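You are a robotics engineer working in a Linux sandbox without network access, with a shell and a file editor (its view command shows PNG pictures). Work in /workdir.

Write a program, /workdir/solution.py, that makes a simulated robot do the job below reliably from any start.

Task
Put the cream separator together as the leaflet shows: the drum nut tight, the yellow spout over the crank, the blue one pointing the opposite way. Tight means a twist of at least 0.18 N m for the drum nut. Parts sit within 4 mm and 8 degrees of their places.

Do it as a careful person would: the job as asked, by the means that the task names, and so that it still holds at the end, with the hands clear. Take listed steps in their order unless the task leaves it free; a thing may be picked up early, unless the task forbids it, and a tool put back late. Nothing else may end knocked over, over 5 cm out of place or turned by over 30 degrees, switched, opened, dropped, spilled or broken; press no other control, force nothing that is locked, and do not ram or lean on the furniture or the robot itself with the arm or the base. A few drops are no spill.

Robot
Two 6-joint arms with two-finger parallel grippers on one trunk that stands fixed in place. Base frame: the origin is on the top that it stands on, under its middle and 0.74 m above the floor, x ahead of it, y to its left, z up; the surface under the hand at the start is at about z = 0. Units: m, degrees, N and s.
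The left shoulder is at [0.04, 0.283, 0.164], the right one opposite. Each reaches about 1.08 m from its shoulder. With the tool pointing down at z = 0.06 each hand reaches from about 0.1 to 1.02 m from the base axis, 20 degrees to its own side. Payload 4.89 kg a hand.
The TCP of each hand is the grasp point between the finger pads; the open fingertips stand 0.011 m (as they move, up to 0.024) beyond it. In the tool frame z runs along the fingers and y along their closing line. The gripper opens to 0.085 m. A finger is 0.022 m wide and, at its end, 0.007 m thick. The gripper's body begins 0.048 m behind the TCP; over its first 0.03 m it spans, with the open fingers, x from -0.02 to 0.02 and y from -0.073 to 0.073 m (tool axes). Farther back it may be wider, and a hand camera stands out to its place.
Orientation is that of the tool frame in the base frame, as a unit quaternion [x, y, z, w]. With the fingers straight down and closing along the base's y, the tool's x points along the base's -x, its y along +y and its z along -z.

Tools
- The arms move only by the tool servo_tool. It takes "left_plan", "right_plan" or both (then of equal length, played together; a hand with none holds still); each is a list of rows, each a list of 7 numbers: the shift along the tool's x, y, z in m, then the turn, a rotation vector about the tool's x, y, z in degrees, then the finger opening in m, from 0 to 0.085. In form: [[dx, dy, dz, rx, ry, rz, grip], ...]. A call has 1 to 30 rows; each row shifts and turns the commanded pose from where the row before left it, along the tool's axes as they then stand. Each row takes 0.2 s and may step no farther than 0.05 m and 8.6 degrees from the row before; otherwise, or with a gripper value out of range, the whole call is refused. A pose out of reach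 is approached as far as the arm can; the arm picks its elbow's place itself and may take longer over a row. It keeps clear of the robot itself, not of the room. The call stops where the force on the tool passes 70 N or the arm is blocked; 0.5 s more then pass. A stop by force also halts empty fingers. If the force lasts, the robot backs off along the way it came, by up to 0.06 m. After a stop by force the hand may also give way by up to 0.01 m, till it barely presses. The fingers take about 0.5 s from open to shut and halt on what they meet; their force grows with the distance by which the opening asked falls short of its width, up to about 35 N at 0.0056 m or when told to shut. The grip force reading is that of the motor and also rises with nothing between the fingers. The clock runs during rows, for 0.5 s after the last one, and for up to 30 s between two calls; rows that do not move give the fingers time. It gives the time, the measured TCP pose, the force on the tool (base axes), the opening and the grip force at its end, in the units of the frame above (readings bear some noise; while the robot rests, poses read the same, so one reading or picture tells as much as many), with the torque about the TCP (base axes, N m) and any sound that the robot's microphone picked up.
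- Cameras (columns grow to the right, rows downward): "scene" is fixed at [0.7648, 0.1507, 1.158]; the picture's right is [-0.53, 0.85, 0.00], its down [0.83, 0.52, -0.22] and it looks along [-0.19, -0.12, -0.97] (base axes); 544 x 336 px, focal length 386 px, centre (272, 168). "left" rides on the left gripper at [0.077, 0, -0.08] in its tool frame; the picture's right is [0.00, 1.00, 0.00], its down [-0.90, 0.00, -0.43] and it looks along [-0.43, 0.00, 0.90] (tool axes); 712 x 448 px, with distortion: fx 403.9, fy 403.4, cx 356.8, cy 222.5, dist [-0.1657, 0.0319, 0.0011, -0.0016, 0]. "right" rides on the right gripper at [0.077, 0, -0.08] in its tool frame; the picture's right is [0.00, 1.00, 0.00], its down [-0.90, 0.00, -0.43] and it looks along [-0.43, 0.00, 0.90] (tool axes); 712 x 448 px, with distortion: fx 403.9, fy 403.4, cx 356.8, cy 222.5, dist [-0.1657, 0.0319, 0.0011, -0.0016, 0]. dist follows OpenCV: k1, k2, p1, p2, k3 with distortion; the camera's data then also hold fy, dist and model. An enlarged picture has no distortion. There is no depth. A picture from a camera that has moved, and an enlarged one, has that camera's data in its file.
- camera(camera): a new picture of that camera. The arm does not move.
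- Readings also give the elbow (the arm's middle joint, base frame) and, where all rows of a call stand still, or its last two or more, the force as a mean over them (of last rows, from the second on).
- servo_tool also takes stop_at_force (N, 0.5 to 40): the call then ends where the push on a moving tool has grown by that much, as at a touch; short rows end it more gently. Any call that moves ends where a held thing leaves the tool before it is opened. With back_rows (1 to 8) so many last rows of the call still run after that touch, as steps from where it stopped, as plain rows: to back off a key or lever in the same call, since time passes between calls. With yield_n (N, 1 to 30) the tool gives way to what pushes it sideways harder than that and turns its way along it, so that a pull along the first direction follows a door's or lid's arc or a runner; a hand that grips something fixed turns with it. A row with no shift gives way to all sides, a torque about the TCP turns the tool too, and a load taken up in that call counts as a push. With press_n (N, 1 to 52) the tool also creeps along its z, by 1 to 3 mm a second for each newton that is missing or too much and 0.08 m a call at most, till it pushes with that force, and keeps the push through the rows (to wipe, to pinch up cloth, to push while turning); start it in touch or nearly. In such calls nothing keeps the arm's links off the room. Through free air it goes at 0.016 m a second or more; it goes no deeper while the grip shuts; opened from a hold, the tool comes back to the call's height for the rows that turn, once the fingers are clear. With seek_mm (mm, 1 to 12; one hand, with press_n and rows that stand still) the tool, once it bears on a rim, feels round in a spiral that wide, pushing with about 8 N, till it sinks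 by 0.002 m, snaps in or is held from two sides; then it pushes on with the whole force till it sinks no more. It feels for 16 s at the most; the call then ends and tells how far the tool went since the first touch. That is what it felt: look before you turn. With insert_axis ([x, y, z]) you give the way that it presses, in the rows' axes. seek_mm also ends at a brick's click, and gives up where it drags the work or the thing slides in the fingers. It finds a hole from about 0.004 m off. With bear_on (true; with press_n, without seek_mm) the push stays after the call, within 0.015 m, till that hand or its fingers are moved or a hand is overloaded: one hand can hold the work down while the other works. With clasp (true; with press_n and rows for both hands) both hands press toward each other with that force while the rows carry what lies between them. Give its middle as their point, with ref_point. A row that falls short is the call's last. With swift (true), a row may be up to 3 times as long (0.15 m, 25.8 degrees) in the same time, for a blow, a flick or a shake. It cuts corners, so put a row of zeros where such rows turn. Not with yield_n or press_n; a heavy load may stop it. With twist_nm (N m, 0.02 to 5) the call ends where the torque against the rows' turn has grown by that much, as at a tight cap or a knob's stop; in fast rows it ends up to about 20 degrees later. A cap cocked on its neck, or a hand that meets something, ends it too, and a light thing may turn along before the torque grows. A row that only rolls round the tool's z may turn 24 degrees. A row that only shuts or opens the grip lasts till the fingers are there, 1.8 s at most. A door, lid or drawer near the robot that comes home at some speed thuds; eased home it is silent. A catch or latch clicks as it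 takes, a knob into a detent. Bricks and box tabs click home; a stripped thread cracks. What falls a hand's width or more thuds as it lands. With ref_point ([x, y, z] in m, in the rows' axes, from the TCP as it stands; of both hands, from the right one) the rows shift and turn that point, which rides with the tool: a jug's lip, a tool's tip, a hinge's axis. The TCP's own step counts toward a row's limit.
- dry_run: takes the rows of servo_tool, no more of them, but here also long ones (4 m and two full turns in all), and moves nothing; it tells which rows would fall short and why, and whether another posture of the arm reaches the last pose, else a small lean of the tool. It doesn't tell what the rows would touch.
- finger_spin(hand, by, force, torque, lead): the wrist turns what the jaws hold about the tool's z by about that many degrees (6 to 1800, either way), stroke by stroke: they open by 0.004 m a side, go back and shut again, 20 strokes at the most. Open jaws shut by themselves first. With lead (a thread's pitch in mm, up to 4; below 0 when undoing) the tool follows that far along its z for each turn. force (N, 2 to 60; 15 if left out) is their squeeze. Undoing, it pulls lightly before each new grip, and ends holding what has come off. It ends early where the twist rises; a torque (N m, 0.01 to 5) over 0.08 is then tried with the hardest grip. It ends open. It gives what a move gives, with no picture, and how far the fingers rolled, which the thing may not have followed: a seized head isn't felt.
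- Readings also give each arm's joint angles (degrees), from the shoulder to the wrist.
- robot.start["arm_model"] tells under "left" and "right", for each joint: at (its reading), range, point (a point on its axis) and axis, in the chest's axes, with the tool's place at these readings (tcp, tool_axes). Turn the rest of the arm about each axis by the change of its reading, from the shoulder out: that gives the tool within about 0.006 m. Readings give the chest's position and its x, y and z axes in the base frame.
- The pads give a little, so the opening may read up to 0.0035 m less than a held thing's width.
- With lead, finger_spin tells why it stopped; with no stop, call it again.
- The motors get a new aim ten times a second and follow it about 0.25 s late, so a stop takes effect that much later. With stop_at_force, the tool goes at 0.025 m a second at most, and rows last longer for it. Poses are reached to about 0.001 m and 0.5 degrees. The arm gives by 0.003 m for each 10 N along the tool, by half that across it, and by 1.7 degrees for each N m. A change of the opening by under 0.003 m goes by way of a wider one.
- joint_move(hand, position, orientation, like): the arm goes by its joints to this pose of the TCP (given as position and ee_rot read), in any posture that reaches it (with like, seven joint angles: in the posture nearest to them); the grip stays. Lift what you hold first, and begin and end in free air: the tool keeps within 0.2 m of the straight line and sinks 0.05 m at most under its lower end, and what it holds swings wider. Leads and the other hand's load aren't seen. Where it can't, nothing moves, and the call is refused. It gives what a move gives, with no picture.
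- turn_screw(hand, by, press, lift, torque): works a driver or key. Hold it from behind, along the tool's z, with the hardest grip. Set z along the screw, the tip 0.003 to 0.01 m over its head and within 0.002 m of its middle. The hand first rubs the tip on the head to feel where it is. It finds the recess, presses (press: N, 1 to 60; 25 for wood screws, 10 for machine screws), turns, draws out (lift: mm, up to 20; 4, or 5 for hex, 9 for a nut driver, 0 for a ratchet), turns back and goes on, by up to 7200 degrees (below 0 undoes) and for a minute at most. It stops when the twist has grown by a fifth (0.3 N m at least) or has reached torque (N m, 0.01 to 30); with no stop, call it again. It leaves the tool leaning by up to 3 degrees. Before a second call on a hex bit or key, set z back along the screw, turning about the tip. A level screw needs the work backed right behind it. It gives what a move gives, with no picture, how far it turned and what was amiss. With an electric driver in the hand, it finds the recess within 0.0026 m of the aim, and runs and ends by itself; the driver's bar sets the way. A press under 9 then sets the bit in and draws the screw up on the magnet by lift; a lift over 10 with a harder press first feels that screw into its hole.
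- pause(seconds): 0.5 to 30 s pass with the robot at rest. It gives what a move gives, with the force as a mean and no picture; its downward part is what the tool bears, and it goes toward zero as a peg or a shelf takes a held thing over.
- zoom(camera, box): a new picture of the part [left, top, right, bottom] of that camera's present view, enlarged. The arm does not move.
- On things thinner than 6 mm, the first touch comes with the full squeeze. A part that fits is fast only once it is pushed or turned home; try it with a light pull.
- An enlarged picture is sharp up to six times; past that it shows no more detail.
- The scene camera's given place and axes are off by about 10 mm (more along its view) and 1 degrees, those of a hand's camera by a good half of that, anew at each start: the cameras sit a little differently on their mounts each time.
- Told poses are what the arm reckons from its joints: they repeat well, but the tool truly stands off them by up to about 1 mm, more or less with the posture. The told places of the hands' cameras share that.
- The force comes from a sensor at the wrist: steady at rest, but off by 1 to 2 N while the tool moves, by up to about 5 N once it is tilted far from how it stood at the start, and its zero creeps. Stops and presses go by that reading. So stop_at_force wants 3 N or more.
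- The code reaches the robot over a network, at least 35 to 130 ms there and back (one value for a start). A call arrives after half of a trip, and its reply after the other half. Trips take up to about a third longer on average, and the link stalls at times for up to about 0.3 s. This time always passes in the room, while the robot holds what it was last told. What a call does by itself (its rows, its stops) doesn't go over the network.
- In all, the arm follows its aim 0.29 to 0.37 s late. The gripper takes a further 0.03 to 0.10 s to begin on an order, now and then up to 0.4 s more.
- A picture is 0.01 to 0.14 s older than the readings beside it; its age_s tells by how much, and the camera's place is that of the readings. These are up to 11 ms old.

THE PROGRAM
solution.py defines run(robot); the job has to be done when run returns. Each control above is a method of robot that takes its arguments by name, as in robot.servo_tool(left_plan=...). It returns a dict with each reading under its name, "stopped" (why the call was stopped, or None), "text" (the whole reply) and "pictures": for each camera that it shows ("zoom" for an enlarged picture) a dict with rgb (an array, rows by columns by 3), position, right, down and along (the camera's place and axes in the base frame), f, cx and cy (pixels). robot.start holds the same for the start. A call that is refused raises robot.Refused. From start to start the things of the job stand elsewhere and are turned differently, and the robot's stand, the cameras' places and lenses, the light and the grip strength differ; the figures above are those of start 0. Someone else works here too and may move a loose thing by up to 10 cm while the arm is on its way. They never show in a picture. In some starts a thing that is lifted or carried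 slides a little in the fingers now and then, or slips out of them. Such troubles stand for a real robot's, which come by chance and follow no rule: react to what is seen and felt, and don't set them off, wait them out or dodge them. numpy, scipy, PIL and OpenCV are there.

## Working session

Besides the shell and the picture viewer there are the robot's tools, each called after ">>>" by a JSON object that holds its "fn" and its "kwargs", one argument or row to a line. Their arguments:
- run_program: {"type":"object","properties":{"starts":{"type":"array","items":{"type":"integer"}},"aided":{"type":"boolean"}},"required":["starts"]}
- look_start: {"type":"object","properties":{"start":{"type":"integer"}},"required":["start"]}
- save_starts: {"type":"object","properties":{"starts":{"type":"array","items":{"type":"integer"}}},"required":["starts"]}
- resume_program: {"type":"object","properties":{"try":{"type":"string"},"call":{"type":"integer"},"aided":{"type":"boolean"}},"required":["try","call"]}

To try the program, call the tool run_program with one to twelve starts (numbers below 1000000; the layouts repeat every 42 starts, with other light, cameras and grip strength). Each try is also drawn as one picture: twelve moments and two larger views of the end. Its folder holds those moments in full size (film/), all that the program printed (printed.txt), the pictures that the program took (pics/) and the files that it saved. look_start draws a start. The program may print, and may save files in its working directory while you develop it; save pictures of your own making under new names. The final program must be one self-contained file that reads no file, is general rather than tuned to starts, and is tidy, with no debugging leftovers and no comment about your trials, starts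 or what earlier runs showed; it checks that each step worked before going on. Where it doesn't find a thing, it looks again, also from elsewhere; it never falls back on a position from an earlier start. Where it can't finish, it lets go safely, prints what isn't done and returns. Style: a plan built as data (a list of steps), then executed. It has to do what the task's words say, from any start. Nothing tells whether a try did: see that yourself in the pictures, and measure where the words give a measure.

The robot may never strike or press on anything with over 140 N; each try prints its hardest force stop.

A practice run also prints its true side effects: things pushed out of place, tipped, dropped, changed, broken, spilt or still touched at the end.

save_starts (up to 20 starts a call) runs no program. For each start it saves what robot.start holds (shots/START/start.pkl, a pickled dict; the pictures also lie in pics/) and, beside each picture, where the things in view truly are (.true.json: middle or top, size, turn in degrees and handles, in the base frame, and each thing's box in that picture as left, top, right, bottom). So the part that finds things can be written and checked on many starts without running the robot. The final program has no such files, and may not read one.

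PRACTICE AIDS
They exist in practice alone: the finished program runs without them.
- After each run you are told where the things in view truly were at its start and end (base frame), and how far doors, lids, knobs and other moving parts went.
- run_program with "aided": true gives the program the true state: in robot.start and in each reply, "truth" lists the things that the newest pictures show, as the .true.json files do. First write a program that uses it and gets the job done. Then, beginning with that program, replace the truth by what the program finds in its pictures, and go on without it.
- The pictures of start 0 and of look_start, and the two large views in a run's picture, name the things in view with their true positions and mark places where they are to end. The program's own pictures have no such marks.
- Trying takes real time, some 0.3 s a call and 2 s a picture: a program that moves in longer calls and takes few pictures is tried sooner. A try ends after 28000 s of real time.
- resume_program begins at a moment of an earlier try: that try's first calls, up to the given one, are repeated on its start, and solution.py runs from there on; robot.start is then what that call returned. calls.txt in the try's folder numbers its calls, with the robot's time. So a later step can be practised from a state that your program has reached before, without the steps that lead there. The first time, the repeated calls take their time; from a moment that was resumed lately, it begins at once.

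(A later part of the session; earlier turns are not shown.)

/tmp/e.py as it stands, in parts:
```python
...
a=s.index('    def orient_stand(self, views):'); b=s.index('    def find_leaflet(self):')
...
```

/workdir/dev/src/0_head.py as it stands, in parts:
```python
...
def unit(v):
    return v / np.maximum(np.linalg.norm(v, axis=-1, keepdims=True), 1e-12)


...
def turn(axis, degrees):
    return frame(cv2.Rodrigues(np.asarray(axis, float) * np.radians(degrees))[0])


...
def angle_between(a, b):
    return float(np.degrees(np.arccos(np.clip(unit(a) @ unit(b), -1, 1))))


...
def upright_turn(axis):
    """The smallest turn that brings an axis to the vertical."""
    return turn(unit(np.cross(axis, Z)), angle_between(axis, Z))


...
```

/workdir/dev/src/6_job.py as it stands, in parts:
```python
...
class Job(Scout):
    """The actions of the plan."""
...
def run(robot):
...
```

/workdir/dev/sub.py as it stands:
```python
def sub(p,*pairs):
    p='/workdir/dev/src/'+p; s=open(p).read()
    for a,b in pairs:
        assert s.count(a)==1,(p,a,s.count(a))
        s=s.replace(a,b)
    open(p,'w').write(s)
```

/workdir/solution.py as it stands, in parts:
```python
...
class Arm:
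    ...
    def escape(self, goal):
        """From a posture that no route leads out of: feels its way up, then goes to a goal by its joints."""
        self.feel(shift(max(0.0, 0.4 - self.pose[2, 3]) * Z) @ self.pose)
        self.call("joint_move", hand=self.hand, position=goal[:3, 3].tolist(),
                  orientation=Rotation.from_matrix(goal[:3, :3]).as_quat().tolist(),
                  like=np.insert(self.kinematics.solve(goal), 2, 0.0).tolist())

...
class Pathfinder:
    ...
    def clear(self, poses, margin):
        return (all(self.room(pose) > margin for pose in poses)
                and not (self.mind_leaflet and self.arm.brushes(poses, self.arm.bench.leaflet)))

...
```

```bash
cd /workdir; cat dev/build.sh; wc -l dev/src/*; dev/build.sh final; python -m py_compile solution.py && echo ok; grep -n "note(\|DEV\|TODO" solution.py | head; tail -n 120 solution.py
```

```text
#!/bin/bash
# build.sh [final] | build.sh dev "ONLY list" "RESUME tuple"
cd /workdir
python3 - "$@" <<'P'
import sys,glob
src='\n\n\n'.join(open(f).read().strip('\n') for f in sorted(glob.glob('dev/src/*.py')))+'\n'
a=sys.argv[1:]+['','','']
if a[0]=='final':
    src=''.join(l for l in src.splitlines(True) if '#DEV' not in l)
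else:
    src+=open('dev/rec.py').read()+'ONLY = %s\nRESUME = %s\n'%(a[1] or None,a[2] or None)
open('solution.py','w').write(src)
P
    94 dev/src/0_head.py
   223 dev/src/1_parts.py
   261 dev/src/2_vision.py
   261 dev/src/3_bench.py
   292 dev/src/4_arm.py
   228 dev/src/5_grips.py
   670 dev/src/6_job.py
  2029 total
ok

    def check_seat(self, step, part):
        """Looks where a part that was let go in its seat has come to rest."""
        part.pose = frame(part.pose[:3, :3], self.seat(step)[:3, 3]) if not is_round(part) else self.seat(step)
        view = self.look_at_seat(step, part)
        self.refit_tower(view, self.bench.named(step.on), part)
        touch_up([part], view, part.pose[:3, 3], (1.5, 1.5, 0.05 if is_round(part) else 2), 1.5, 1.5, self.bench.tower,
                 (2.5, 1.5, 1, 0.6, 0.4))
        if likeness(part, [view], self.bench.tower)[0] < SURE or not self.in_seat(step, part):
            raise Setback(f"the {part.name} doesn't show in its seat")

    def try_to_fit(self, step, part, planner):
        """One move toward a part's seat; tells whether it is in."""
        if self.in_seat(step, part) and (step.joint != "thread" or self.nut_tight):
            return True
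        move = planner.decide(self.seats(step), stages_for(part), step)
        if not move.final:
            self.transfer(part, move)
            return False
        off = inverse(self.seat(step)) @ part.pose
        on_thread = step.joint == "thread" and np.hypot(*off[:2, 3]) < 2 * MM and abs(off[2, 3]) < (step.entry + 1.5) * MM
        self.take(part, move)
        if not on_thread:
            self.lift()
            self.insert(step, frame((inverse(self.seat(step)) @ move.goal)[:3, :3]))
        if step.joint == "thread":
            self.nut_tight = False
            self.tighten(part)
        else:
            self.release(part)
        self.check_seat(step, part)
        return True

    def fit(self, step):
        self.persist(step, self.try_to_fit)
        self.bench.loose.remove(self.parts[step.part])
        self.bench.tower.append(self.parts[step.part])

    # ------------------------------------------------------------ the crank, and the end

    @contextmanager
    def as_if_complete(self):
        """For a moment, the bench is taken to be as it will be when only the crank is left."""
        bench, tower, loose = self.bench, self.bench.tower, self.bench.loose
        bench.tower, bench.loose = list(tower), []
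        for step in FITS:
            if self.parts[step.part] in loose and step is not CRANK:
                bench.tower.append(self.parts[step.part].at(self.seat(step)))
        try:
            yield
        finally:
            bench.tower, bench.loose = tower, loose

    def try_to_lay_ready(self, step, part, planner):
        places = [(-REGRIP, part.pose), *self.bench.free_places(part, as_it_lies(part))]
        places += [(REGRIP, pose) for _, pose in self.bench.free_places(part, PROPPED)]
        for _ in range(6):
            with self.as_if_complete():
                source = planner.choose(places, self.seats(step), step).source
            if source is None or source is part.pose:
                break
            try:
                move = planner.decide([(0.0, source)], (as_it_lies(part),))
            except Setback:
                places = [place for place in places if not np.allclose(place[1][:3, :3], source[:3, :3])]
                continue
            self.transfer(part, move)
            return move.final
        return True

    def lay_ready(self, _):
        """Moves the crank to where one move can fit it later, when the separator is too tall to reach over."""
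        with suppress(Setback):
            self.persist(CRANK, self.try_to_lay_ready)

    def look_over(self):
        """Looks at the finished separator from three sides; gives the parts that should show in their seats but don't."""
        tower, missing = self.bench.tower, []
        points = np.vstack([thing.skin for thing in tower])
        views = list(self.look_round(self.arm, points.mean(0), points, 0.01, distance=0.36))
        fit(tower[:3], views, self.stand.pose, (*LEVEL, 1), (2, 2, 0.4), tower[3:], reaches=(2.5, 1.5, 0.8, 0.4))
        for step in FITS:
            self.parts[step.part].pose = frame(self.parts[step.part].pose[:3, :3], self.seat(step)[:3, 3])
        for part in self.parts.values():
            if likeness(part, views, tower)[1] > 0.6:
                part.pose = scan(part, views, 8 * MM, 1 * MM, tower)[1].pose
                fit([part], views, part.pose, (1, 1, 0.05 if is_round(part) else 2), (1.5, 1.5, 1.5), tower)
                if likeness(part, views, tower)[0] < FAINT:
                    missing.append(part.name)
        return missing

    def nudge(self, part, way):
        """Takes hold of a part where it sits and slides it a little."""
        self.take(part, Planner(self.arms, self.bench, part).decide(alike(part, part.pose), ()))
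        self.arm.feel(shift(way) @ self.arm.pose, slow_at=(0,))
        self.release(part)

    def inspect(self, _):
        """The play of the joints adds up toward the bowl; drawing that to the middle brings the rest along."""
        bowl = self.parts["bowl"]
        for nudges_left in (3, 2, 1, 0):
            astray = self.look_over()
            aside = (bowl.pose - self.stand.pose)[:3, 3] * (X + Y)
            if np.linalg.norm(aside) < TOLERANCE / 2 or bowl.name in astray or not nudges_left:
                break
            self.nudge(bowl, -aside)
        if astray := astray or [bowl.name] * int(np.linalg.norm(aside) > TOLERANCE):
            raise Setback(f"not seen in place: {', '.join(astray)}")


def run(robot):
    job, not_done = Job(robot), []
    for steps in (PLAN, *([step] for step in CLOSING)):
        for number, step in enumerate(steps):
            try:
                getattr(job, step.action)(step)
            except Setback as setback:
                not_done.append(f"{', '.join(map(str, steps[number:]))} ({setback})")
                break
    print(f"Not done: {'; '.join(not_done)}." if not_done else "The cream separator is put together.")
```

```bash
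cd /workdir; sed -n 1,100p solution.py; grep -n "Refused" solution.py; python - <<'P'
import ast,re,collections
s=open('solution.py').read()
t=ast.parse(s)
names=[]
for n in ast.walk(t):
    if isinstance(n,(ast.FunctionDef,ast.ClassDef)): names.append(n.name)
    if isinstance(n,ast.Import): names+= [(a.asname or a.name) for a in n.names]
    if isinstance(n,ast.ImportFrom): names+= [(a.asname or a.name) for a in n.names]
for n in t.body:
    if isinstance(n,ast.Assign):
        for x in ast.walk(n.targets[0]):
            if isinstance(x,ast.Name): names.append(x.id)
print([n for n in set(names) if len(re.findall(r'\b'+re.escape(n)+r'\b',s))<2])
print(max(len(l) for l in s.splitlines()))
P
```

```text
"""Puts the cream separator together in the order of its leaflet.

Parts are found by fitting their outlines to pictures from the hand cameras, whose mounts are
first calibrated on the stand. Moves are checked against a model of the room before they run.
Part drawings are in millimetres; everything else is in metres, degrees and newtons.
"""
from contextlib import contextmanager, suppress
from copy import copy
from dataclasses import dataclass, field, replace
from functools import lru_cache, partial
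from heapq import heappop, heappush
from itertools import islice, product, takewhile

import cv2
import numpy as np
from numpy.linalg import inv as inverse
from scipy.spatial.transform import Rotation

MM = 0.001
X, Y, Z = np.eye(3)
HANDS = ("left", "right")


class Setback(Exception):
    """An attempt did not work; the message says what was seen or felt."""


class NoHold(Setback):
    """A part lies so that no hand can take it."""


# ---------------------------------------------------------------- frames

def unit(v):
    return v / np.maximum(np.linalg.norm(v, axis=-1, keepdims=True), 1e-12)


def frame(rotation=np.eye(3), position=(0, 0, 0)):
    pose = np.eye(4)
    pose[:3, :3], pose[:3, 3] = rotation, position
    return pose


def shift(vector):
    return frame(position=vector)


def turn(axis, degrees):
    return frame(cv2.Rodrigues(np.asarray(axis, float) * np.radians(degrees))[0])


def turn_about(point, axis, degrees):
    return shift(point) @ turn(axis, degrees) @ shift(-np.asarray(point))


def carry(pose, points):
    return np.asarray(points) @ pose[:3, :3].T + pose[:3, 3]


def rotation_vector(rotation):
    return Rotation.from_matrix(rotation[:3, :3]).as_rotvec(degrees=True)


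def angle_between(a, b):
    return float(np.degrees(np.arccos(np.clip(unit(a) @ unit(b), -1, 1))))


def tilt_of(pose):
    return angle_between(pose[:3, 2], Z)


def azimuth_of(v):
    return float(np.degrees(np.arctan2(v[1], v[0])))


def heading(azimuth, elevation=0.0):
    a, e = np.radians([azimuth, elevation])
    return np.array([np.cos(a) * np.cos(e), np.sin(a) * np.cos(e), np.sin(e)])


def upright_turn(axis):
    """The smallest turn that brings an axis to the vertical."""
    return turn(unit(np.cross(axis, Z)), angle_between(axis, Z))


def between(a, b, share):
    pose = a @ turn(rotation_vector(inverse(a) @ b), share)
    pose[:3, 3] = a[:3, 3] + share * (b[:3, 3] - a[:3, 3])
    return pose


DOWN = turn(Y, 180)


# ---------------------------------------------------------------- shapes

def box(xs, ys, zs, pose=np.eye(4)):
    """A box from its extents in mm, as (pose of its middle, half sizes)."""
    extents = np.array([xs, ys, zs], float) * MM
    return pose @ shift(extents.mean(1)), np.abs(extents[:, 1] - extents[:, 0]) / 2
988:        except self.robot.Refused as refusal:
['__lt__', '__str__', 'upright_turn']
133
```

```bash
cd /workdir; grep -n "upright_turn" -r dev/src dev/*.py | head; sed -n 975,1000p solution.py; sed -n '/^class Job/,/def check_seat/p' solution.py
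```

```text
dev/src/0_head.py:81:def upright_turn(axis):
    def fits(self, pose, gap, margin):
        return Pathfinder(self, gap, self.load).clear([pose], margin)

    def strain(self, poses):
        """How awkward poses are: wrist turned far, tool leaning, arm stretched, hand across the middle. NaN if out of reach."""
        _, _, elbow, _, roll, spin = self.kinematics.solve(poses).T
        lean = np.degrees(np.arccos(np.clip(-poses[:, 2, 2], -1, 1)))
        wrist = (spin / 120) ** 2 + ((roll - 90) / 65) ** 4 + (lean / 45) ** 2
        return 0.4 * wrist + (18 / elbow) ** 2 + np.maximum(0.0, -self.side * poses[:, 1, 3]) / 0.2

    def call(self, control, **arguments):
        try:
            self.readings.update(getattr(self.robot, control)(**arguments))
        except self.robot.Refused as refusal:
            raise Setback(f"a move was refused: {refusal}") from None
        if self.load and self.gap < self.least_gap:
            name, self.load = self.load.name, None
            raise Setback(f"the {name} left the fingers")
        return self.readings["stopped"]

    def follow(self, poses, **options):
        """Moves through the poses, one row each; gives the reason if it was stopped."""
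        steps = [inverse(a) @ b for a, b in zip([self.pose, *poses], poses)]
        rows = [[*step[:3, 3].tolist(), *rotation_vector(step).tolist(), self.opening] for step in steps]
        for first in range(0, len(rows), 30):
            if stopped := self.call("servo_tool", **{f"{self.hand}_plan": rows[first:first + 30]}, **options):
class Job(Scout):
    """The actions of the plan."""

    def __init__(self, robot):
        super().__init__(robot)
        self.nut_tight = False

    # ------------------------------------------------------------ the leaflet

    def slide_leaflet(self, place):
        """Pinches the leaflet's top edge and slides it to a place."""
        leaflet = self.bench.leaflet
        for _ in range(5):
            off = inverse(place) @ leaflet.pose
            if np.linalg.norm(off[:3, 3]) < 0.02 and np.linalg.norm(rotation_vector(off)) < 4:
                return
            self.stand_clear()
            arm = self.arm = self.arms[int(leaflet.pose[1, 3] + place[1, 3] > 0)]
            grip = LEAFLET_LEAN @ shift([-LEAFLET_THICKNESS / 2, 0.07 * arm.side, 0.299]) @ turn(Z, -90 * arm.side) @ DOWN
            try:
                arm.travel(leaflet.pose @ grip @ shift(-HOVER * Z), 0.06)
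                if arm.feel(leaflet.pose @ grip):
                    raise Setback("the fingers met something on their way to the leaflet")
                arm.grip(leaflet, LEAFLET_THICKNESS)
                arm.move(place @ grip, pace=0.012)
            except Setback as setback:
                print(f"Setback: {setback}.")
            if arm.load:
                leaflet.pose = arm.pose @ arm.load.pose
            arm.let_go()
            arm.withdraw()
            if not self.find_leaflet():
                raise Setback("the leaflet is nowhere to be seen")
        raise Setback("the leaflet could not be moved")

    def make_room(self, _):
        """Slides the leaflet to the middle, between the upper arms."""
        if self.leaflet_home is not None:
            self.slide_leaflet(self.bench.place_for_leaflet(0.0))

    def make_way(self, arm, poses):
        """Slides the leaflet aside if the upper arm would brush it in any of these poses."""
        leaflet = self.bench.leaflet
        if arm.brushes(poses, leaflet, 5 * MM):
            for aside in (0.0, 0.04, 0.08, 0.12):
                place = self.bench.place_for_leaflet(-arm.side * aside)
                if not arm.brushes(poses, leaflet.at(place), 0.02):
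                    break
            self.slide_leaflet(place)

    def put_leaflet_back(self, _):
        if self.leaflet_home is not None:
            self.slide_leaflet(self.leaflet_home)

    # ------------------------------------------------------------ taking and putting down

    def take(self, part, move):
        """Goes to a part, looking twice on the way, and grips it."""
        self.make_way(move.arm, move.poses)
        arm, part.pose = self.use(move.arm), move.source
        arm.travel(part.pose @ move.grip @ shift(-HOVER * Z), move.hold.opening)
        views = [arm.look(part.skin, 0.015)]
        self.confirm(part, views)
        arm.move(part.pose @ move.grip @ shift(-(HOVER - 0.015) * Z))
        if arm.feel(goal := part.pose @ move.grip, slow_at=(0,)) or np.linalg.norm((goal - arm.pose)[:3, 3]) > TOLERANCE:
            raise Setback(f"the fingers were held up on their way to the {part.name}")
        self.confirm(part, views + [arm.look(part.skin, 0.01)])
        if np.linalg.norm((part.pose @ move.grip - arm.pose)[:3, 3]) > 0.7 * MM:
            arm.feel(part.pose @ move.grip, slow_at=(0,))
        arm.grip(part, move.hold.width * MM)
        part.pose = None

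    def lift(self):
        self.arm.move(way_out(self.arm.pose), pace=0.015)

    def release(self, part):
        part.pose = self.arm.pose @ self.arm.load.pose
        self.arm.let_go()
        self.arm.withdraw()

    def put_down(self, part, goal):
        arm = self.arm
        arm.travel(way_out(goal) @ inverse(arm.load.pose))
        with suppress(Setback):
            self.refit_load(arm.look(carry(arm.pose, arm.load.skin), 0.012))
        if arm.room(goal @ inverse(arm.load.pose), arm.spread) > 0:
            arm.move(way_out(goal) @ inverse(arm.load.pose))
        arm.feel(shift(-(LIFT + 6 * MM) * Z) @ arm.pose, slow_at=(0, 6 * MM))
        self.release(part)
        self.confirm(part, [arm.look(part.skin, 0.015)])

    def transfer(self, part, move):
        self.take(part, move)
        self.lift()
        self.put_down(part, move.goal)

    def shove(self, part, planner):
        """Pushes a part into the open with the fingers shut."""
        arm, behind, way = planner.shove()
        self.make_way(arm, [behind, shift(way) @ behind])
        self.use(arm).set_fingers(1 * MM)
        arm.travel(behind @ shift(-HOVER * Z))
        if not arm.feel(behind, slow_at=(0,)):
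            arm.feel(shift(way) @ behind, 2 * TOUCH)
            part.pose = shift((arm.pose - behind)[:3, 3]) @ part.pose
            arm.move(shift(-0.1 * way) @ arm.pose)
        arm.withdraw()

    def empty_hands(self, _=None):
        """Whatever the working hand holds is put down on a free place, or else lowered until it rests and let go."""
        arm = self.arm
        with suppress(Setback):
            arm.call("pause", seconds=0.5)
            if arm.load:
                part, grip = self.parts[arm.load.name], inverse(arm.load.pose)
                for attitudes in (usual_for(part), FALLEN[part.kind][::-1]):
                    for _, place in ranked(arm, self.bench.free_places(part, attitudes), grip):
                        if arm.room(place @ grip, arm.spread) > -2.5 * MM and not arm.brushes([place @ grip], self.bench.leaflet):
                            return self.put_down(part, place)
        if arm.opening == 0:
            arm.load = None
            if arm.gap > 1.2 * MM:
                arm.feel(shift(-arm.pose[2, 3] * Z) @ arm.pose)
            arm.let_go()
        if arm.fits(arm.pose @ shift(-HOVER * Z), arm.gap, 0.0):
            arm.withdraw()

    def persist(self, step, attempt):
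        """Makes attempts at a step until it is done. After a setback the hand is emptied and the part looked for.
        If it still offers no hold at the second look, it is pushed into the open."""
        part, holdless = self.parts[step.part], 0
        planner = Planner(self.arms, self.bench, part)
        for _ in range(MOST_ATTEMPTS):
            if part.pose is None:
                self.look_for(part, lambda: self.seat(step))
            part.pose = shift(max(0.0, -self.bench.gap_under(part)) * Z) @ part.pose
            try:
                if attempt(step, part, planner):
                    return
            except Setback as setback:
                print(f"Setback: {setback}.")
                planner.blame()
                if (holdless := (holdless + 1) * isinstance(setback, NoHold)) > 1:
                    with suppress(Setback):
                        self.shove(part, planner)
                part.hints = [(1.0, self.arm.pose[:3, 3] if part.pose is None else part.middle)]
                part.pose = None
                self.empty_hands()
                if self.tower_lost:
                    self.refind_tower()
        raise Setback(f"the {part.name} could not be brought to its place")

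    # ------------------------------------------------------------ fitting a part

    def seat(self, step):
        """The pose of a step's part in its seat, upright with the stand and centred where it enters."""
        rotation = (self.stand.pose @ turn(Y, step.attitude[0]) @ turn(Z, step.attitude[1]))[:3, :3]
        out = rotation[:, 2] * step.entry * MM
        entry = carry(self.bench.named(step.on).pose, np.array(step.seat) * MM + self.stand.pose[:3, :3].T @ out)
        return frame(rotation, entry - out)

    def seats(self, step):
        seat = self.seat(step) @ shift(step.release * MM * Z)
        return [(LAST_RESORT if yaw and step.turns != ANY_TURN else 0.0, seat @ turn(Z, yaw)) for yaw in step.turns]

    def misfit(self, step, part):
        """How far (mm) and by what angle a part is off its seat."""
        off = inverse(self.seat(step)) @ part.pose
        angles = [tilt_of(off)] if is_round(part) else [np.linalg.norm(rotation_vector(turn(Z, -yaw) @ off)) for yaw in step.turns]
        return np.linalg.norm(off[:3, 3]) / MM, min(angles)

    def in_seat(self, step, part):
        distance, angle = self.misfit(step, part)
        return distance < 3.3 and angle < 6

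    def look_at_seat(self, step, part):
        carrier = self.bench.named(step.on).skin
        return self.arm.look(np.vstack([part.skin, carrier[carry(inverse(self.seat(step)), carrier)[:, 2] > -0.02]]), 0.008)

    def tool_at(self, seat, out):
        return seat @ shift(out * MM * Z) @ inverse(self.arm.load.pose)

    def aim(self, step, spin):
        """Looks at the load and its seat and lines them up; gives the seat."""
        arm = self.arm
        for _ in range(3):
            view = self.look_at_seat(step, arm.load.at(arm.pose @ arm.load.pose))
            self.refit_tower(view, self.bench.named(step.on), self.refit_load(view))
            seat = self.seat(step) @ spin
            off_axis = np.hypot(*arm.load.middle[:2]) > 1.5 * MM or tilt_of(DOWN @ arm.load.pose) > 4
            if arm.room(self.tool_at(seat, step.release), arm.gap) < -3 * MM or step.joint == "thread" and off_axis:
                raise Setback(f"the {step.part} has shifted too far in the fingers")
            change = inverse(arm.pose) @ self.tool_at(seat, step.start)
            arm.move(self.tool_at(seat, step.start))
            if np.linalg.norm(change[:3, 3]) < 5 * MM and np.linalg.norm(rotation_vector(change)) < 5:
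                break
        if step.joint == "shaft":
            seat = self.sight_shaft() @ seat
            arm.move(self.tool_at(seat, step.start))
        return seat

    def push_in(self, step, seat):
        """Feels the load toward a seat, very lightly over a shaft's end; gives how far out (mm) it stays."""
        arm = self.arm
        goal = step.release if step.release and step.joint != "thread" else step.release - step.slack
        stopped = step.joint == "shaft" and arm.feel(self.tool_at(seat, step.entry - 6), LIGHT_TOUCH, (0, 6 * MM), 0.6 * MM)
        if not stopped:
            stopped = arm.feel(self.tool_at(seat, goal), step.force, [(out - goal) * MM for out in (goal, step.release, step.entry)])
        return (inverse(seat) @ arm.pose @ arm.load.pose)[2, 3] / MM

    def shows_on_shaft(self, step, seat):
        """Whether the load is in line with its seat. Held off its axis, it turns in the fingers when it misses."""
        arm, before = self.arm, self.arm.load.pose
        try:
            off = inverse(seat) @ self.refit_load(self.look_at_seat(step, arm.load.at(arm.pose @ before)), SURE).pose
        except Setback:
            return False
        arm.load.pose = before
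        return np.hypot(*off[:2, 3]) < TOLERANCE and np.linalg.norm(rotation_vector(off)) < 11

    def insert(self, step, spin):
        """Aims and pushes; where that misses, feels around for the seat: in turns for a square, else in shifts."""
        arm = self.arm
        arm.travel(self.tool_at(self.seat(step) @ spin, step.start))
        for reach in (0, 1.5, step.search):
            seat, back = self.aim(step, spin), step.entry + 3
            trials = [shift(offset) for offset in sorted(lattice(reach * MM, 1.5 * MM), key=np.linalg.norm)]
            if step.joint == "square":
                trials = [turn(Z, yaw + 2 * reach) for yaw in range(-45, 45, 9)]
            for trial in trials:
                if len(trials) > 1 and (trial is not trials[0] or step.joint == "square"):
                    arm.move(self.tool_at(seat @ trial, back))
                out = self.push_in(step, seat @ trial)
                if out < step.release + step.slack:
                    if step.joint != "shaft" or self.shows_on_shaft(step, seat):
                        return
                    break
                back = max(step.entry, out) + 3
                arm.move(self.tool_at(seat @ trial, back), pace=0.012)
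            arm.move(self.tool_at(seat, step.start), pace=0.012)
        raise Setback(f"the {step.part} won't go into its seat")

    def tighten(self, part):
        arm = self.arm
        part.pose, arm.load, arm.opening = arm.pose @ arm.load.pose, None, arm.spread
        for _ in range(5):
            stopped = arm.call("finger_spin", hand=arm.hand, by=1800, force=25, torque=NUT_TORQUE, lead=THREAD_PITCH)
            if stopped:
                self.nut_tight = "torque asked for" in stopped
                break
        if not self.nut_tight:
            raise Setback("the nut turns without getting tight")
        arm.let_go()
        arm.withdraw()

    def check_seat(self, step, part):
```

```bash
cd /workdir; python - <<'P'
exec(open('dev/sub.py').read())
sub('0_head.py',('''def upright_turn(axis):
    """The smallest turn that brings an axis to the vertical."""
    return turn(unit(np.cross(axis, Z)), angle_between(axis, Z))


''',''))
sub('6_job.py',('''def run(robot):
    job, not_done = Job(robot), []
''','''def run(robot):
    """Works through the plan. Whatever ends it early, the closing steps still leave the hands empty and clear."""
    job, not_done = Job(robot), []
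'''),('''            except Setback as setback:
                not_done.append(f"{', '.join(map(str, steps[number:]))} ({setback})")''','''            except Exception as trouble:
                not_done.append(f"{', '.join(map(str, steps[number:]))} ({trouble})")'''))
P
dev/build.sh final; python -m py_compile solution.py && echo ok; tail -n 14 solution.py; grep -n "^PLAN\|^CLOSING\|^FITS" -A14 solution.py | head -70; cp -r dev/src dev/src_ctx10a; cp solution.py dev/final_10a.py; md5sum solution.py
```

```text
ok
            raise Setback(f"not seen in place: {', '.join(astray)}")


def run(robot):
    """Works through the plan. Whatever ends it early, the closing steps still leave the hands empty and clear."""
    job, not_done = Job(robot), []
    for steps in (PLAN, *([step] for step in CLOSING)):
        for number, step in enumerate(steps):
            try:
                getattr(job, step.action)(step)
            except Exception as trouble:
                not_done.append(f"{', '.join(map(str, steps[number:]))} ({trouble})")
                break
    print(f"Not done: {'; '.join(not_done)}." if not_done else "The cream separator is put together.")
1389:PLAN = [
1390-    Step("survey"),
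1391-    Step("make_room"),
1392-    Step("fit", "drum base", "stand", (0, 0, 99.5), 45, 14, most_lean=0, joint="square"),
1393-    *[Step("fit", f"disc {n + 1}", "drum base", (0, 0, 24 + 4.7 * n), 95 - 5 * n, 43.5 - 5 * n, release=2.5)
1394-      for n in range(4)],
1395-    Step("fit", "hood", "drum base", (0, 0, 24.5), 95, 20),
1396-    Step("fit", "nut", "drum base", (0, 0, 68.5), 40, 12.5, release=12, slack=2.5, most_lean=0, joint="thread"),
1397-    Step("fit", "blue spout", "stand", (0, 0, 100), 95, 6, attitude=(0, 180), turns=(0,)),
1398-    Step("lay_ready", "crank"),
1399-    Step("fit", "yellow spout", "blue spout", (0, 0, 32.2), 65, 6, turns=(0,)),
1400-    Step("fit", "chamber", "yellow spout", (0, 0, 32.2), 45, 6),
1401-    Step("fit", "float", "chamber", (0, 0, 25), 50, 14, release=2.5),
1402-    Step("fit", "bowl", "chamber", (0, 0, 50.4), 35, 6),
1403-    CRANK,
--
1406:CLOSING = [Step("empty_hands"), Step("put_leaflet_back"), Step("stand_clear")]
1407:FITS = [step for step in PLAN if step.action == "fit"]
1408-
1409-SEARCH_ORDER = ("bowl", "spout", "chamber", "hood", "drum base", "disc", "float", "crank", "nut")
1410-SURVEY_BOXES, WHOLE_PICTURE = ([0, 0, 440, 277], [272, 0, 712, 277]), [0, 0, 712, 448]
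1411-THREAD_PITCH, NUT_TORQUE = 2.0, 0.28
1412-LEAFLET_THICKNESS = 3 * MM
1413-TOLERANCE = 4 * MM
1414-MOST_ATTEMPTS = 24
1415-
1416-
1417-# ---------------------------------------------------------------- finding things
1418-
1419-class Scout:
1420-    """Both arms as bearers of cameras. One of them, `arm`, works at a time while the other is parked."""
1421-
3e266d0326d4973953e7a47ea2e7b77a  solution.py
```

>>> {"fn": "run_program", "kwargs": {
  "starts": [32,33,34,35]
}}

```text
start 32: the program ran to its end; ended at 992 s after 343 calls; force stops 0; side effects: none; picture: runs/033_start32/film.png
truly, at the start (base frame, m): separator stand middle [0.541, -0.109, 0.071], turned 82.0 degrees; drum base middle [0.733, 0.258, 0.055], turned -87.0 degrees; cone disc middle [0.645, 0.035, 0.028], turned 90.0 degrees; cone disc middle [0.645, 0.115, 0.028], turned 90.0 degrees; cone disc middle [0.645, 0.195, 0.028], turned 90.0 degrees; cone disc middle [0.645, 0.275, 0.028], turned 90.0 degrees; drum hood middle [0.427, 0.069, 0.036], turned 37.0 degrees; skim milk spout middle [0.47, -0.305, 0.033], turned -90.0 degrees; cream spout middle [0.57, -0.4, 0.033], turned 90.0 degrees; float chamber middle [0.712, -0.235, 0.042], turned 163.0 degrees; milk float middle [0.754, -0.513, 0.02], turned 112.0 degrees; separator milk bowl middle [0.385, 0.22, 0.042], turned -19.0 degrees; separator crank middle [0.676, -0.101, 0.023], turned 90.0 degrees; drum nut middle [0.724, -0.364, 0.021], turned -2.0 degrees; cream separator leaflet middle [0.265, -0.126, 0.133], turned 89.0 degrees; separator board middle [0.57, -0.1, 0.019], turned 90.0 degrees
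truly, at the end (base frame, m): separator stand middle [0.541, -0.109, 0.071], turned 82.0 degrees; drum base middle [0.541, -0.111, 0.154], turned -97.0 degrees; cone disc middle [0.541, -0.111, 0.156], turned 138.0 degrees; cone disc middle [0.541, -0.111, 0.151], turned 71.0 degrees; cone disc middle [0.542, -0.111, 0.147], turned 63.0 degrees; cone disc middle [0.541, -0.111, 0.161], turned -3.0 degrees; drum hood middle [0.541, -0.111, 0.16], turned 19.0 degrees; skim milk spout middle [0.537, -0.145, 0.133], turned -97.0 degrees; cream spout middle [0.546, -0.076, 0.165], turned 82.0 degrees; float chamber middle [0.542, -0.11, 0.206], turned -174.0 degrees; separator milk bowl middle [0.542, -0.109, 0.26], turned -26.0 degrees; separator crank middle [0.552, -0.026, 0.09], turned 82.0 degrees; cream separator leaflet middle [0.261, -0.126, 0.133], turned 89.0 degrees
The cream separator is put together.

start 33: the program ran to its end; ended at 1004 s after 380 calls; force stops 0; side effects: none; picture: runs/033_start33/film.png
truly, at the start (base frame, m): separator stand middle [0.491, -0.036, 0.071], turned -79.0 degrees; drum base middle [0.462, 0.114, 0.055], turned 104.0 degrees; cone disc middle [0.64, 0.058, 0.028], turned 92.0 degrees; cone disc middle [0.637, 0.138, 0.028], turned 92.0 degrees; cone disc middle [0.635, 0.218, 0.028], turned 92.0 degrees; cone disc middle [0.632, 0.298, 0.028], turned 92.0 degrees; drum hood middle [0.558, 0.193, 0.036], turned 154.0 degrees; skim milk spout middle [0.477, -0.288, 0.033], turned -88.0 degrees; cream spout middle [0.555, -0.518, 0.027], turned -99.0 degrees; float chamber middle [0.704, -0.253, 0.042], turned -93.0 degrees; milk float middle [0.735, -0.363, 0.028], turned -7.0 degrees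; separator milk bowl middle [0.402, 0.251, 0.046], turned -174.0 degrees; separator crank middle [0.676, -0.077, 0.023], turned 92.0 degrees; drum nut middle [0.586, -0.359, 0.021], turned -42.0 degrees; separator board middle [0.57, -0.079, 0.019], turned 92.0 degrees; cream separator leaflet middle [0.246, -0.141, 0.133], turned 94.0 degrees
truly, at the end (base frame, m): separator stand middle [0.491, -0.036, 0.071], turned -79.0 degrees; drum base middle [0.491, -0.034, 0.154], turned 99.0 degrees; cone disc middle [0.49, -0.035, 0.16], turned 68.0 degrees; cone disc middle [0.49, -0.035, 0.156], turned -22.0 degrees; cone disc middle [0.49, -0.035, 0.151], turned 21.0 degrees; cone disc middle [0.49, -0.034, 0.147], turned 49.0 degrees; drum hood middle [0.49, -0.035, 0.16], turned 112.0 degrees; skim milk spout middle [0.483, 0.0, 0.133], turned 101.0 degrees; cream spout middle [0.497, -0.069, 0.165], turned -79.0 degrees; float chamber middle [0.49, -0.034, 0.206], turned -62.0 degrees; separator milk bowl middle [0.49, -0.034, 0.26], turned 146.0 degrees; separator crank middle [0.507, -0.118, 0.09], turned -79.0 degrees; cream separator leaflet middle [0.241, -0.144, 0.133], turned 94.0 degrees
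Setback: the hood is not where it was.
The cream separator is put together.

start 34: the program ran to its end; ended at 1089 s after 400 calls; force stops 0; side effects: none; picture: runs/033_start34/film.png
truly, at the start (base frame, m): separator stand middle [0.531, -0.026, 0.071], turned 89.0 degrees; drum base middle [0.574, 0.096, 0.055], turned 81.0 degrees; cone disc middle [0.649, 0.105, 0.028], turned 89.0 degrees; cone disc middle [0.65, 0.185, 0.028], turned 89.0 degrees; cone disc middle [0.652, 0.265, 0.028], turned 89.0 degrees; cone disc middle [0.654, 0.345, 0.028], turned 89.0 degrees; drum hood middle [0.434, 0.109, 0.036], turned -66.0 degrees; skim milk spout middle [0.466, -0.231, 0.033], turned -91.0 degrees; cream spout middle [0.564, -0.329, 0.033], turned 89.0 degrees; float chamber middle [0.652, -0.19, 0.042], turned 89.0 degrees; milk float middle [0.744, -0.33, 0.021], turned 95.0 degrees; separator milk bowl middle [0.456, 0.284, 0.046], turned 11.0 degrees; separator crank middle [0.677, -0.032, 0.023], turned 89.0 degrees; drum nut middle [0.747, -0.131, 0.014], turned -79.0 degrees; separator board middle [0.571, -0.029, 0.019], turned 89.0 degrees; cream separator leaflet middle [0.236, -0.102, 0.133], turned 80.0 degrees
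truly, at the end (base frame, m): separator stand middle [0.531, -0.026, 0.071], turned 89.0 degrees; drum base middle [0.531, -0.028, 0.154], turned 86.0 degrees; cone disc middle [0.531, -0.028, 0.161], turned 72.0 degrees; cone disc middle [0.53, -0.028, 0.156], turned 69.0 degrees; cone disc middle [0.531, -0.028, 0.147], turned 56.0 degrees; cone disc middle [0.531, -0.028, 0.151], turned 47.0 degrees; drum hood middle [0.53, -0.028, 0.16], turned -78.0 degrees; skim milk spout middle [0.531, -0.063, 0.133], turned -91.0 degrees; cream spout middle [0.534, 0.006, 0.165], turned 89.0 degrees; float chamber middle [0.533, -0.028, 0.206], turned 110.0 degrees; milk float middle [0.533, -0.028, 0.217], turned 130.0 degrees; separator milk bowl middle [0.532, -0.027, 0.26], turned -10.0 degrees; separator crank middle [0.533, 0.057, 0.09], turned 89.0 degrees; drum nut middle [0.531, -0.028, 0.189], turned -75.0 degrees; cream separator leaflet middle [0.233, -0.1, 0.133], turned 81.0 degrees
The cream separator is put together.

start 35: the program ran to its end; ended at 1121 s after 346 calls; force stops 0; side effects: none; picture: runs/033_start35/film.png
truly, at the start (base frame, m): separator stand middle [0.548, -0.03, 0.071], turned -176.0 degrees; drum base middle [0.431, 0.138, 0.055], turned 55.0 degrees; cone disc middle [0.652, 0.093, 0.028], turned 90.0 degrees; cone disc middle [0.652, 0.173, 0.028], turned 90.0 degrees; cone disc middle [0.652, 0.253, 0.028], turned 90.0 degrees; cone disc middle [0.653, 0.333, 0.028], turned 90.0 degrees; drum hood middle [0.576, 0.411, 0.022], turned 47.0 degrees; skim milk spout middle [0.476, -0.247, 0.033], turned -90.0 degrees; cream spout middle [0.575, -0.342, 0.033], turned 90.0 degrees; float chamber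 middle [0.661, -0.202, 0.042], turned 90.0 degrees; milk float middle [0.756, -0.373, 0.021], turned -164.0 degrees; separator milk bowl middle [0.398, 0.301, 0.043], turned 35.0 degrees; separator crank middle [0.682, -0.044, 0.023], turned 90.0 degrees; drum nut middle [0.582, -0.482, 0.007], turned -77.0 degrees; separator board middle [0.576, -0.042, 0.019], turned 90.0 degrees; cream separator leaflet middle [0.253, -0.156, 0.133], turned 87.0 degrees
truly, at the end (base frame, m): separator stand middle [0.548, -0.03, 0.071], turned -176.0 degrees; drum base middle [0.549, -0.03, 0.154], turned 0.0 degrees; cone disc middle [0.55, -0.03, 0.156], turned 66.0 degrees; cone disc middle [0.549, -0.03, 0.151], turned 58.0 degrees; cone disc middle [0.549, -0.03, 0.147], turned 46.0 degrees; cone disc middle [0.55, -0.03, 0.161], turned 44.0 degrees; drum hood middle [0.549, -0.03, 0.16], turned -47.0 degrees; skim milk spout middle [0.584, -0.029, 0.133], turned 5.0 degrees; cream spout middle [0.515, -0.035, 0.165], turned -175.0 degrees; float chamber middle [0.55, -0.032, 0.206], turned 104.0 degrees; milk float middle [0.549, -0.031, 0.217], turned -142.0 degrees; separator milk bowl middle [0.55, -0.031, 0.26], turned 0.0 degrees; separator crank middle [0.465, -0.037, 0.09], turned -176.0 degrees; cream separator leaflet middle [0.253, -0.154, 0.133], turned 88.0 degrees
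Setback: no hand can get hold of the crank.
Setback: no hand can get hold of the crank.
The cream separator is put together.
```

View /workdir/runs/033_start35/film.png

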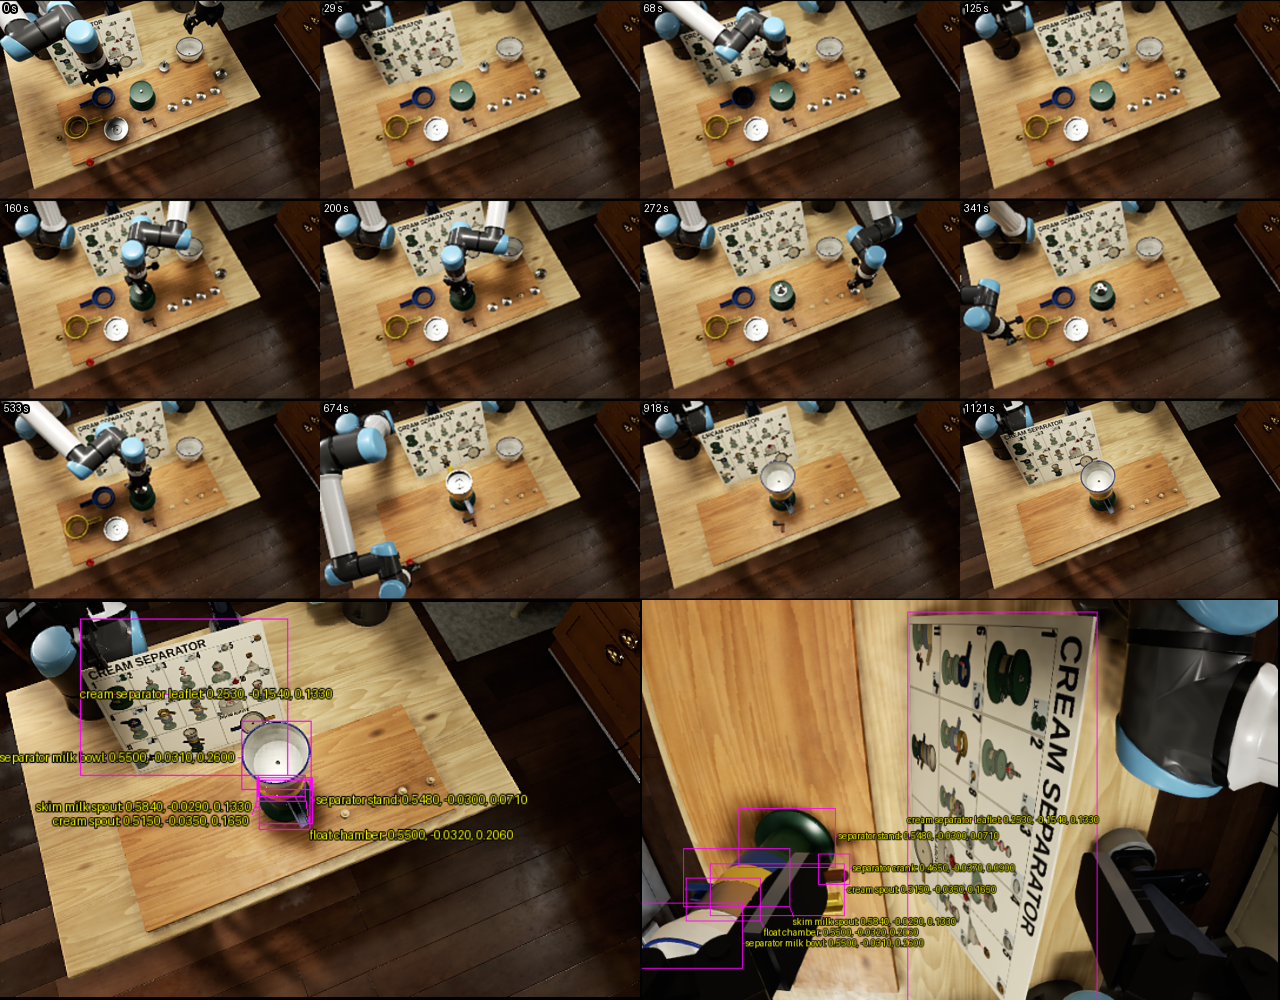

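```bash
cd /workdir/runs; ls 033_start35 033_start35/film; for s in 32 33 34 35; do echo == $s; cat 033_start$s/printed.txt; grep -n "finger_spin" 033_start$s/calls.txt | cut -c1-400; done
```

```text
033_start35:
calls.txt
film
film.png
pics
printed.txt
solution.py

033_start35/film:
00_0s.png
01_29s.png
02_68s.png
03_125s.png
04_160s.png
05_200s.png
06_272s.png
07_341s.png
08_533s.png
09_674s.png
10_918s.png
11_1121s.png
== 32
The cream separator is put together.
171:171 453.8 s finger_spin
172:172 515.1 s finger_spin
173:173 549.6 s finger_spin
== 33
Setback: the hood is not where it was.
The cream separator is put together.
180:180 476.9 s finger_spin
181:181 540.1 s finger_spin
182:182 575.4 s finger_spin
== 34
The cream separator is put together.
180:180 466.3 s finger_spin
181:181 529.5 s finger_spin
182:182 565.7 s finger_spin
== 35
Setback: no hand can get hold of the crank.
Setback: no hand can get hold of the crank.
The cream separator is put together.
152:152 430.8 s finger_spin
153:153 494.8 s finger_spin
154:154 532.7 s finger_spin
```

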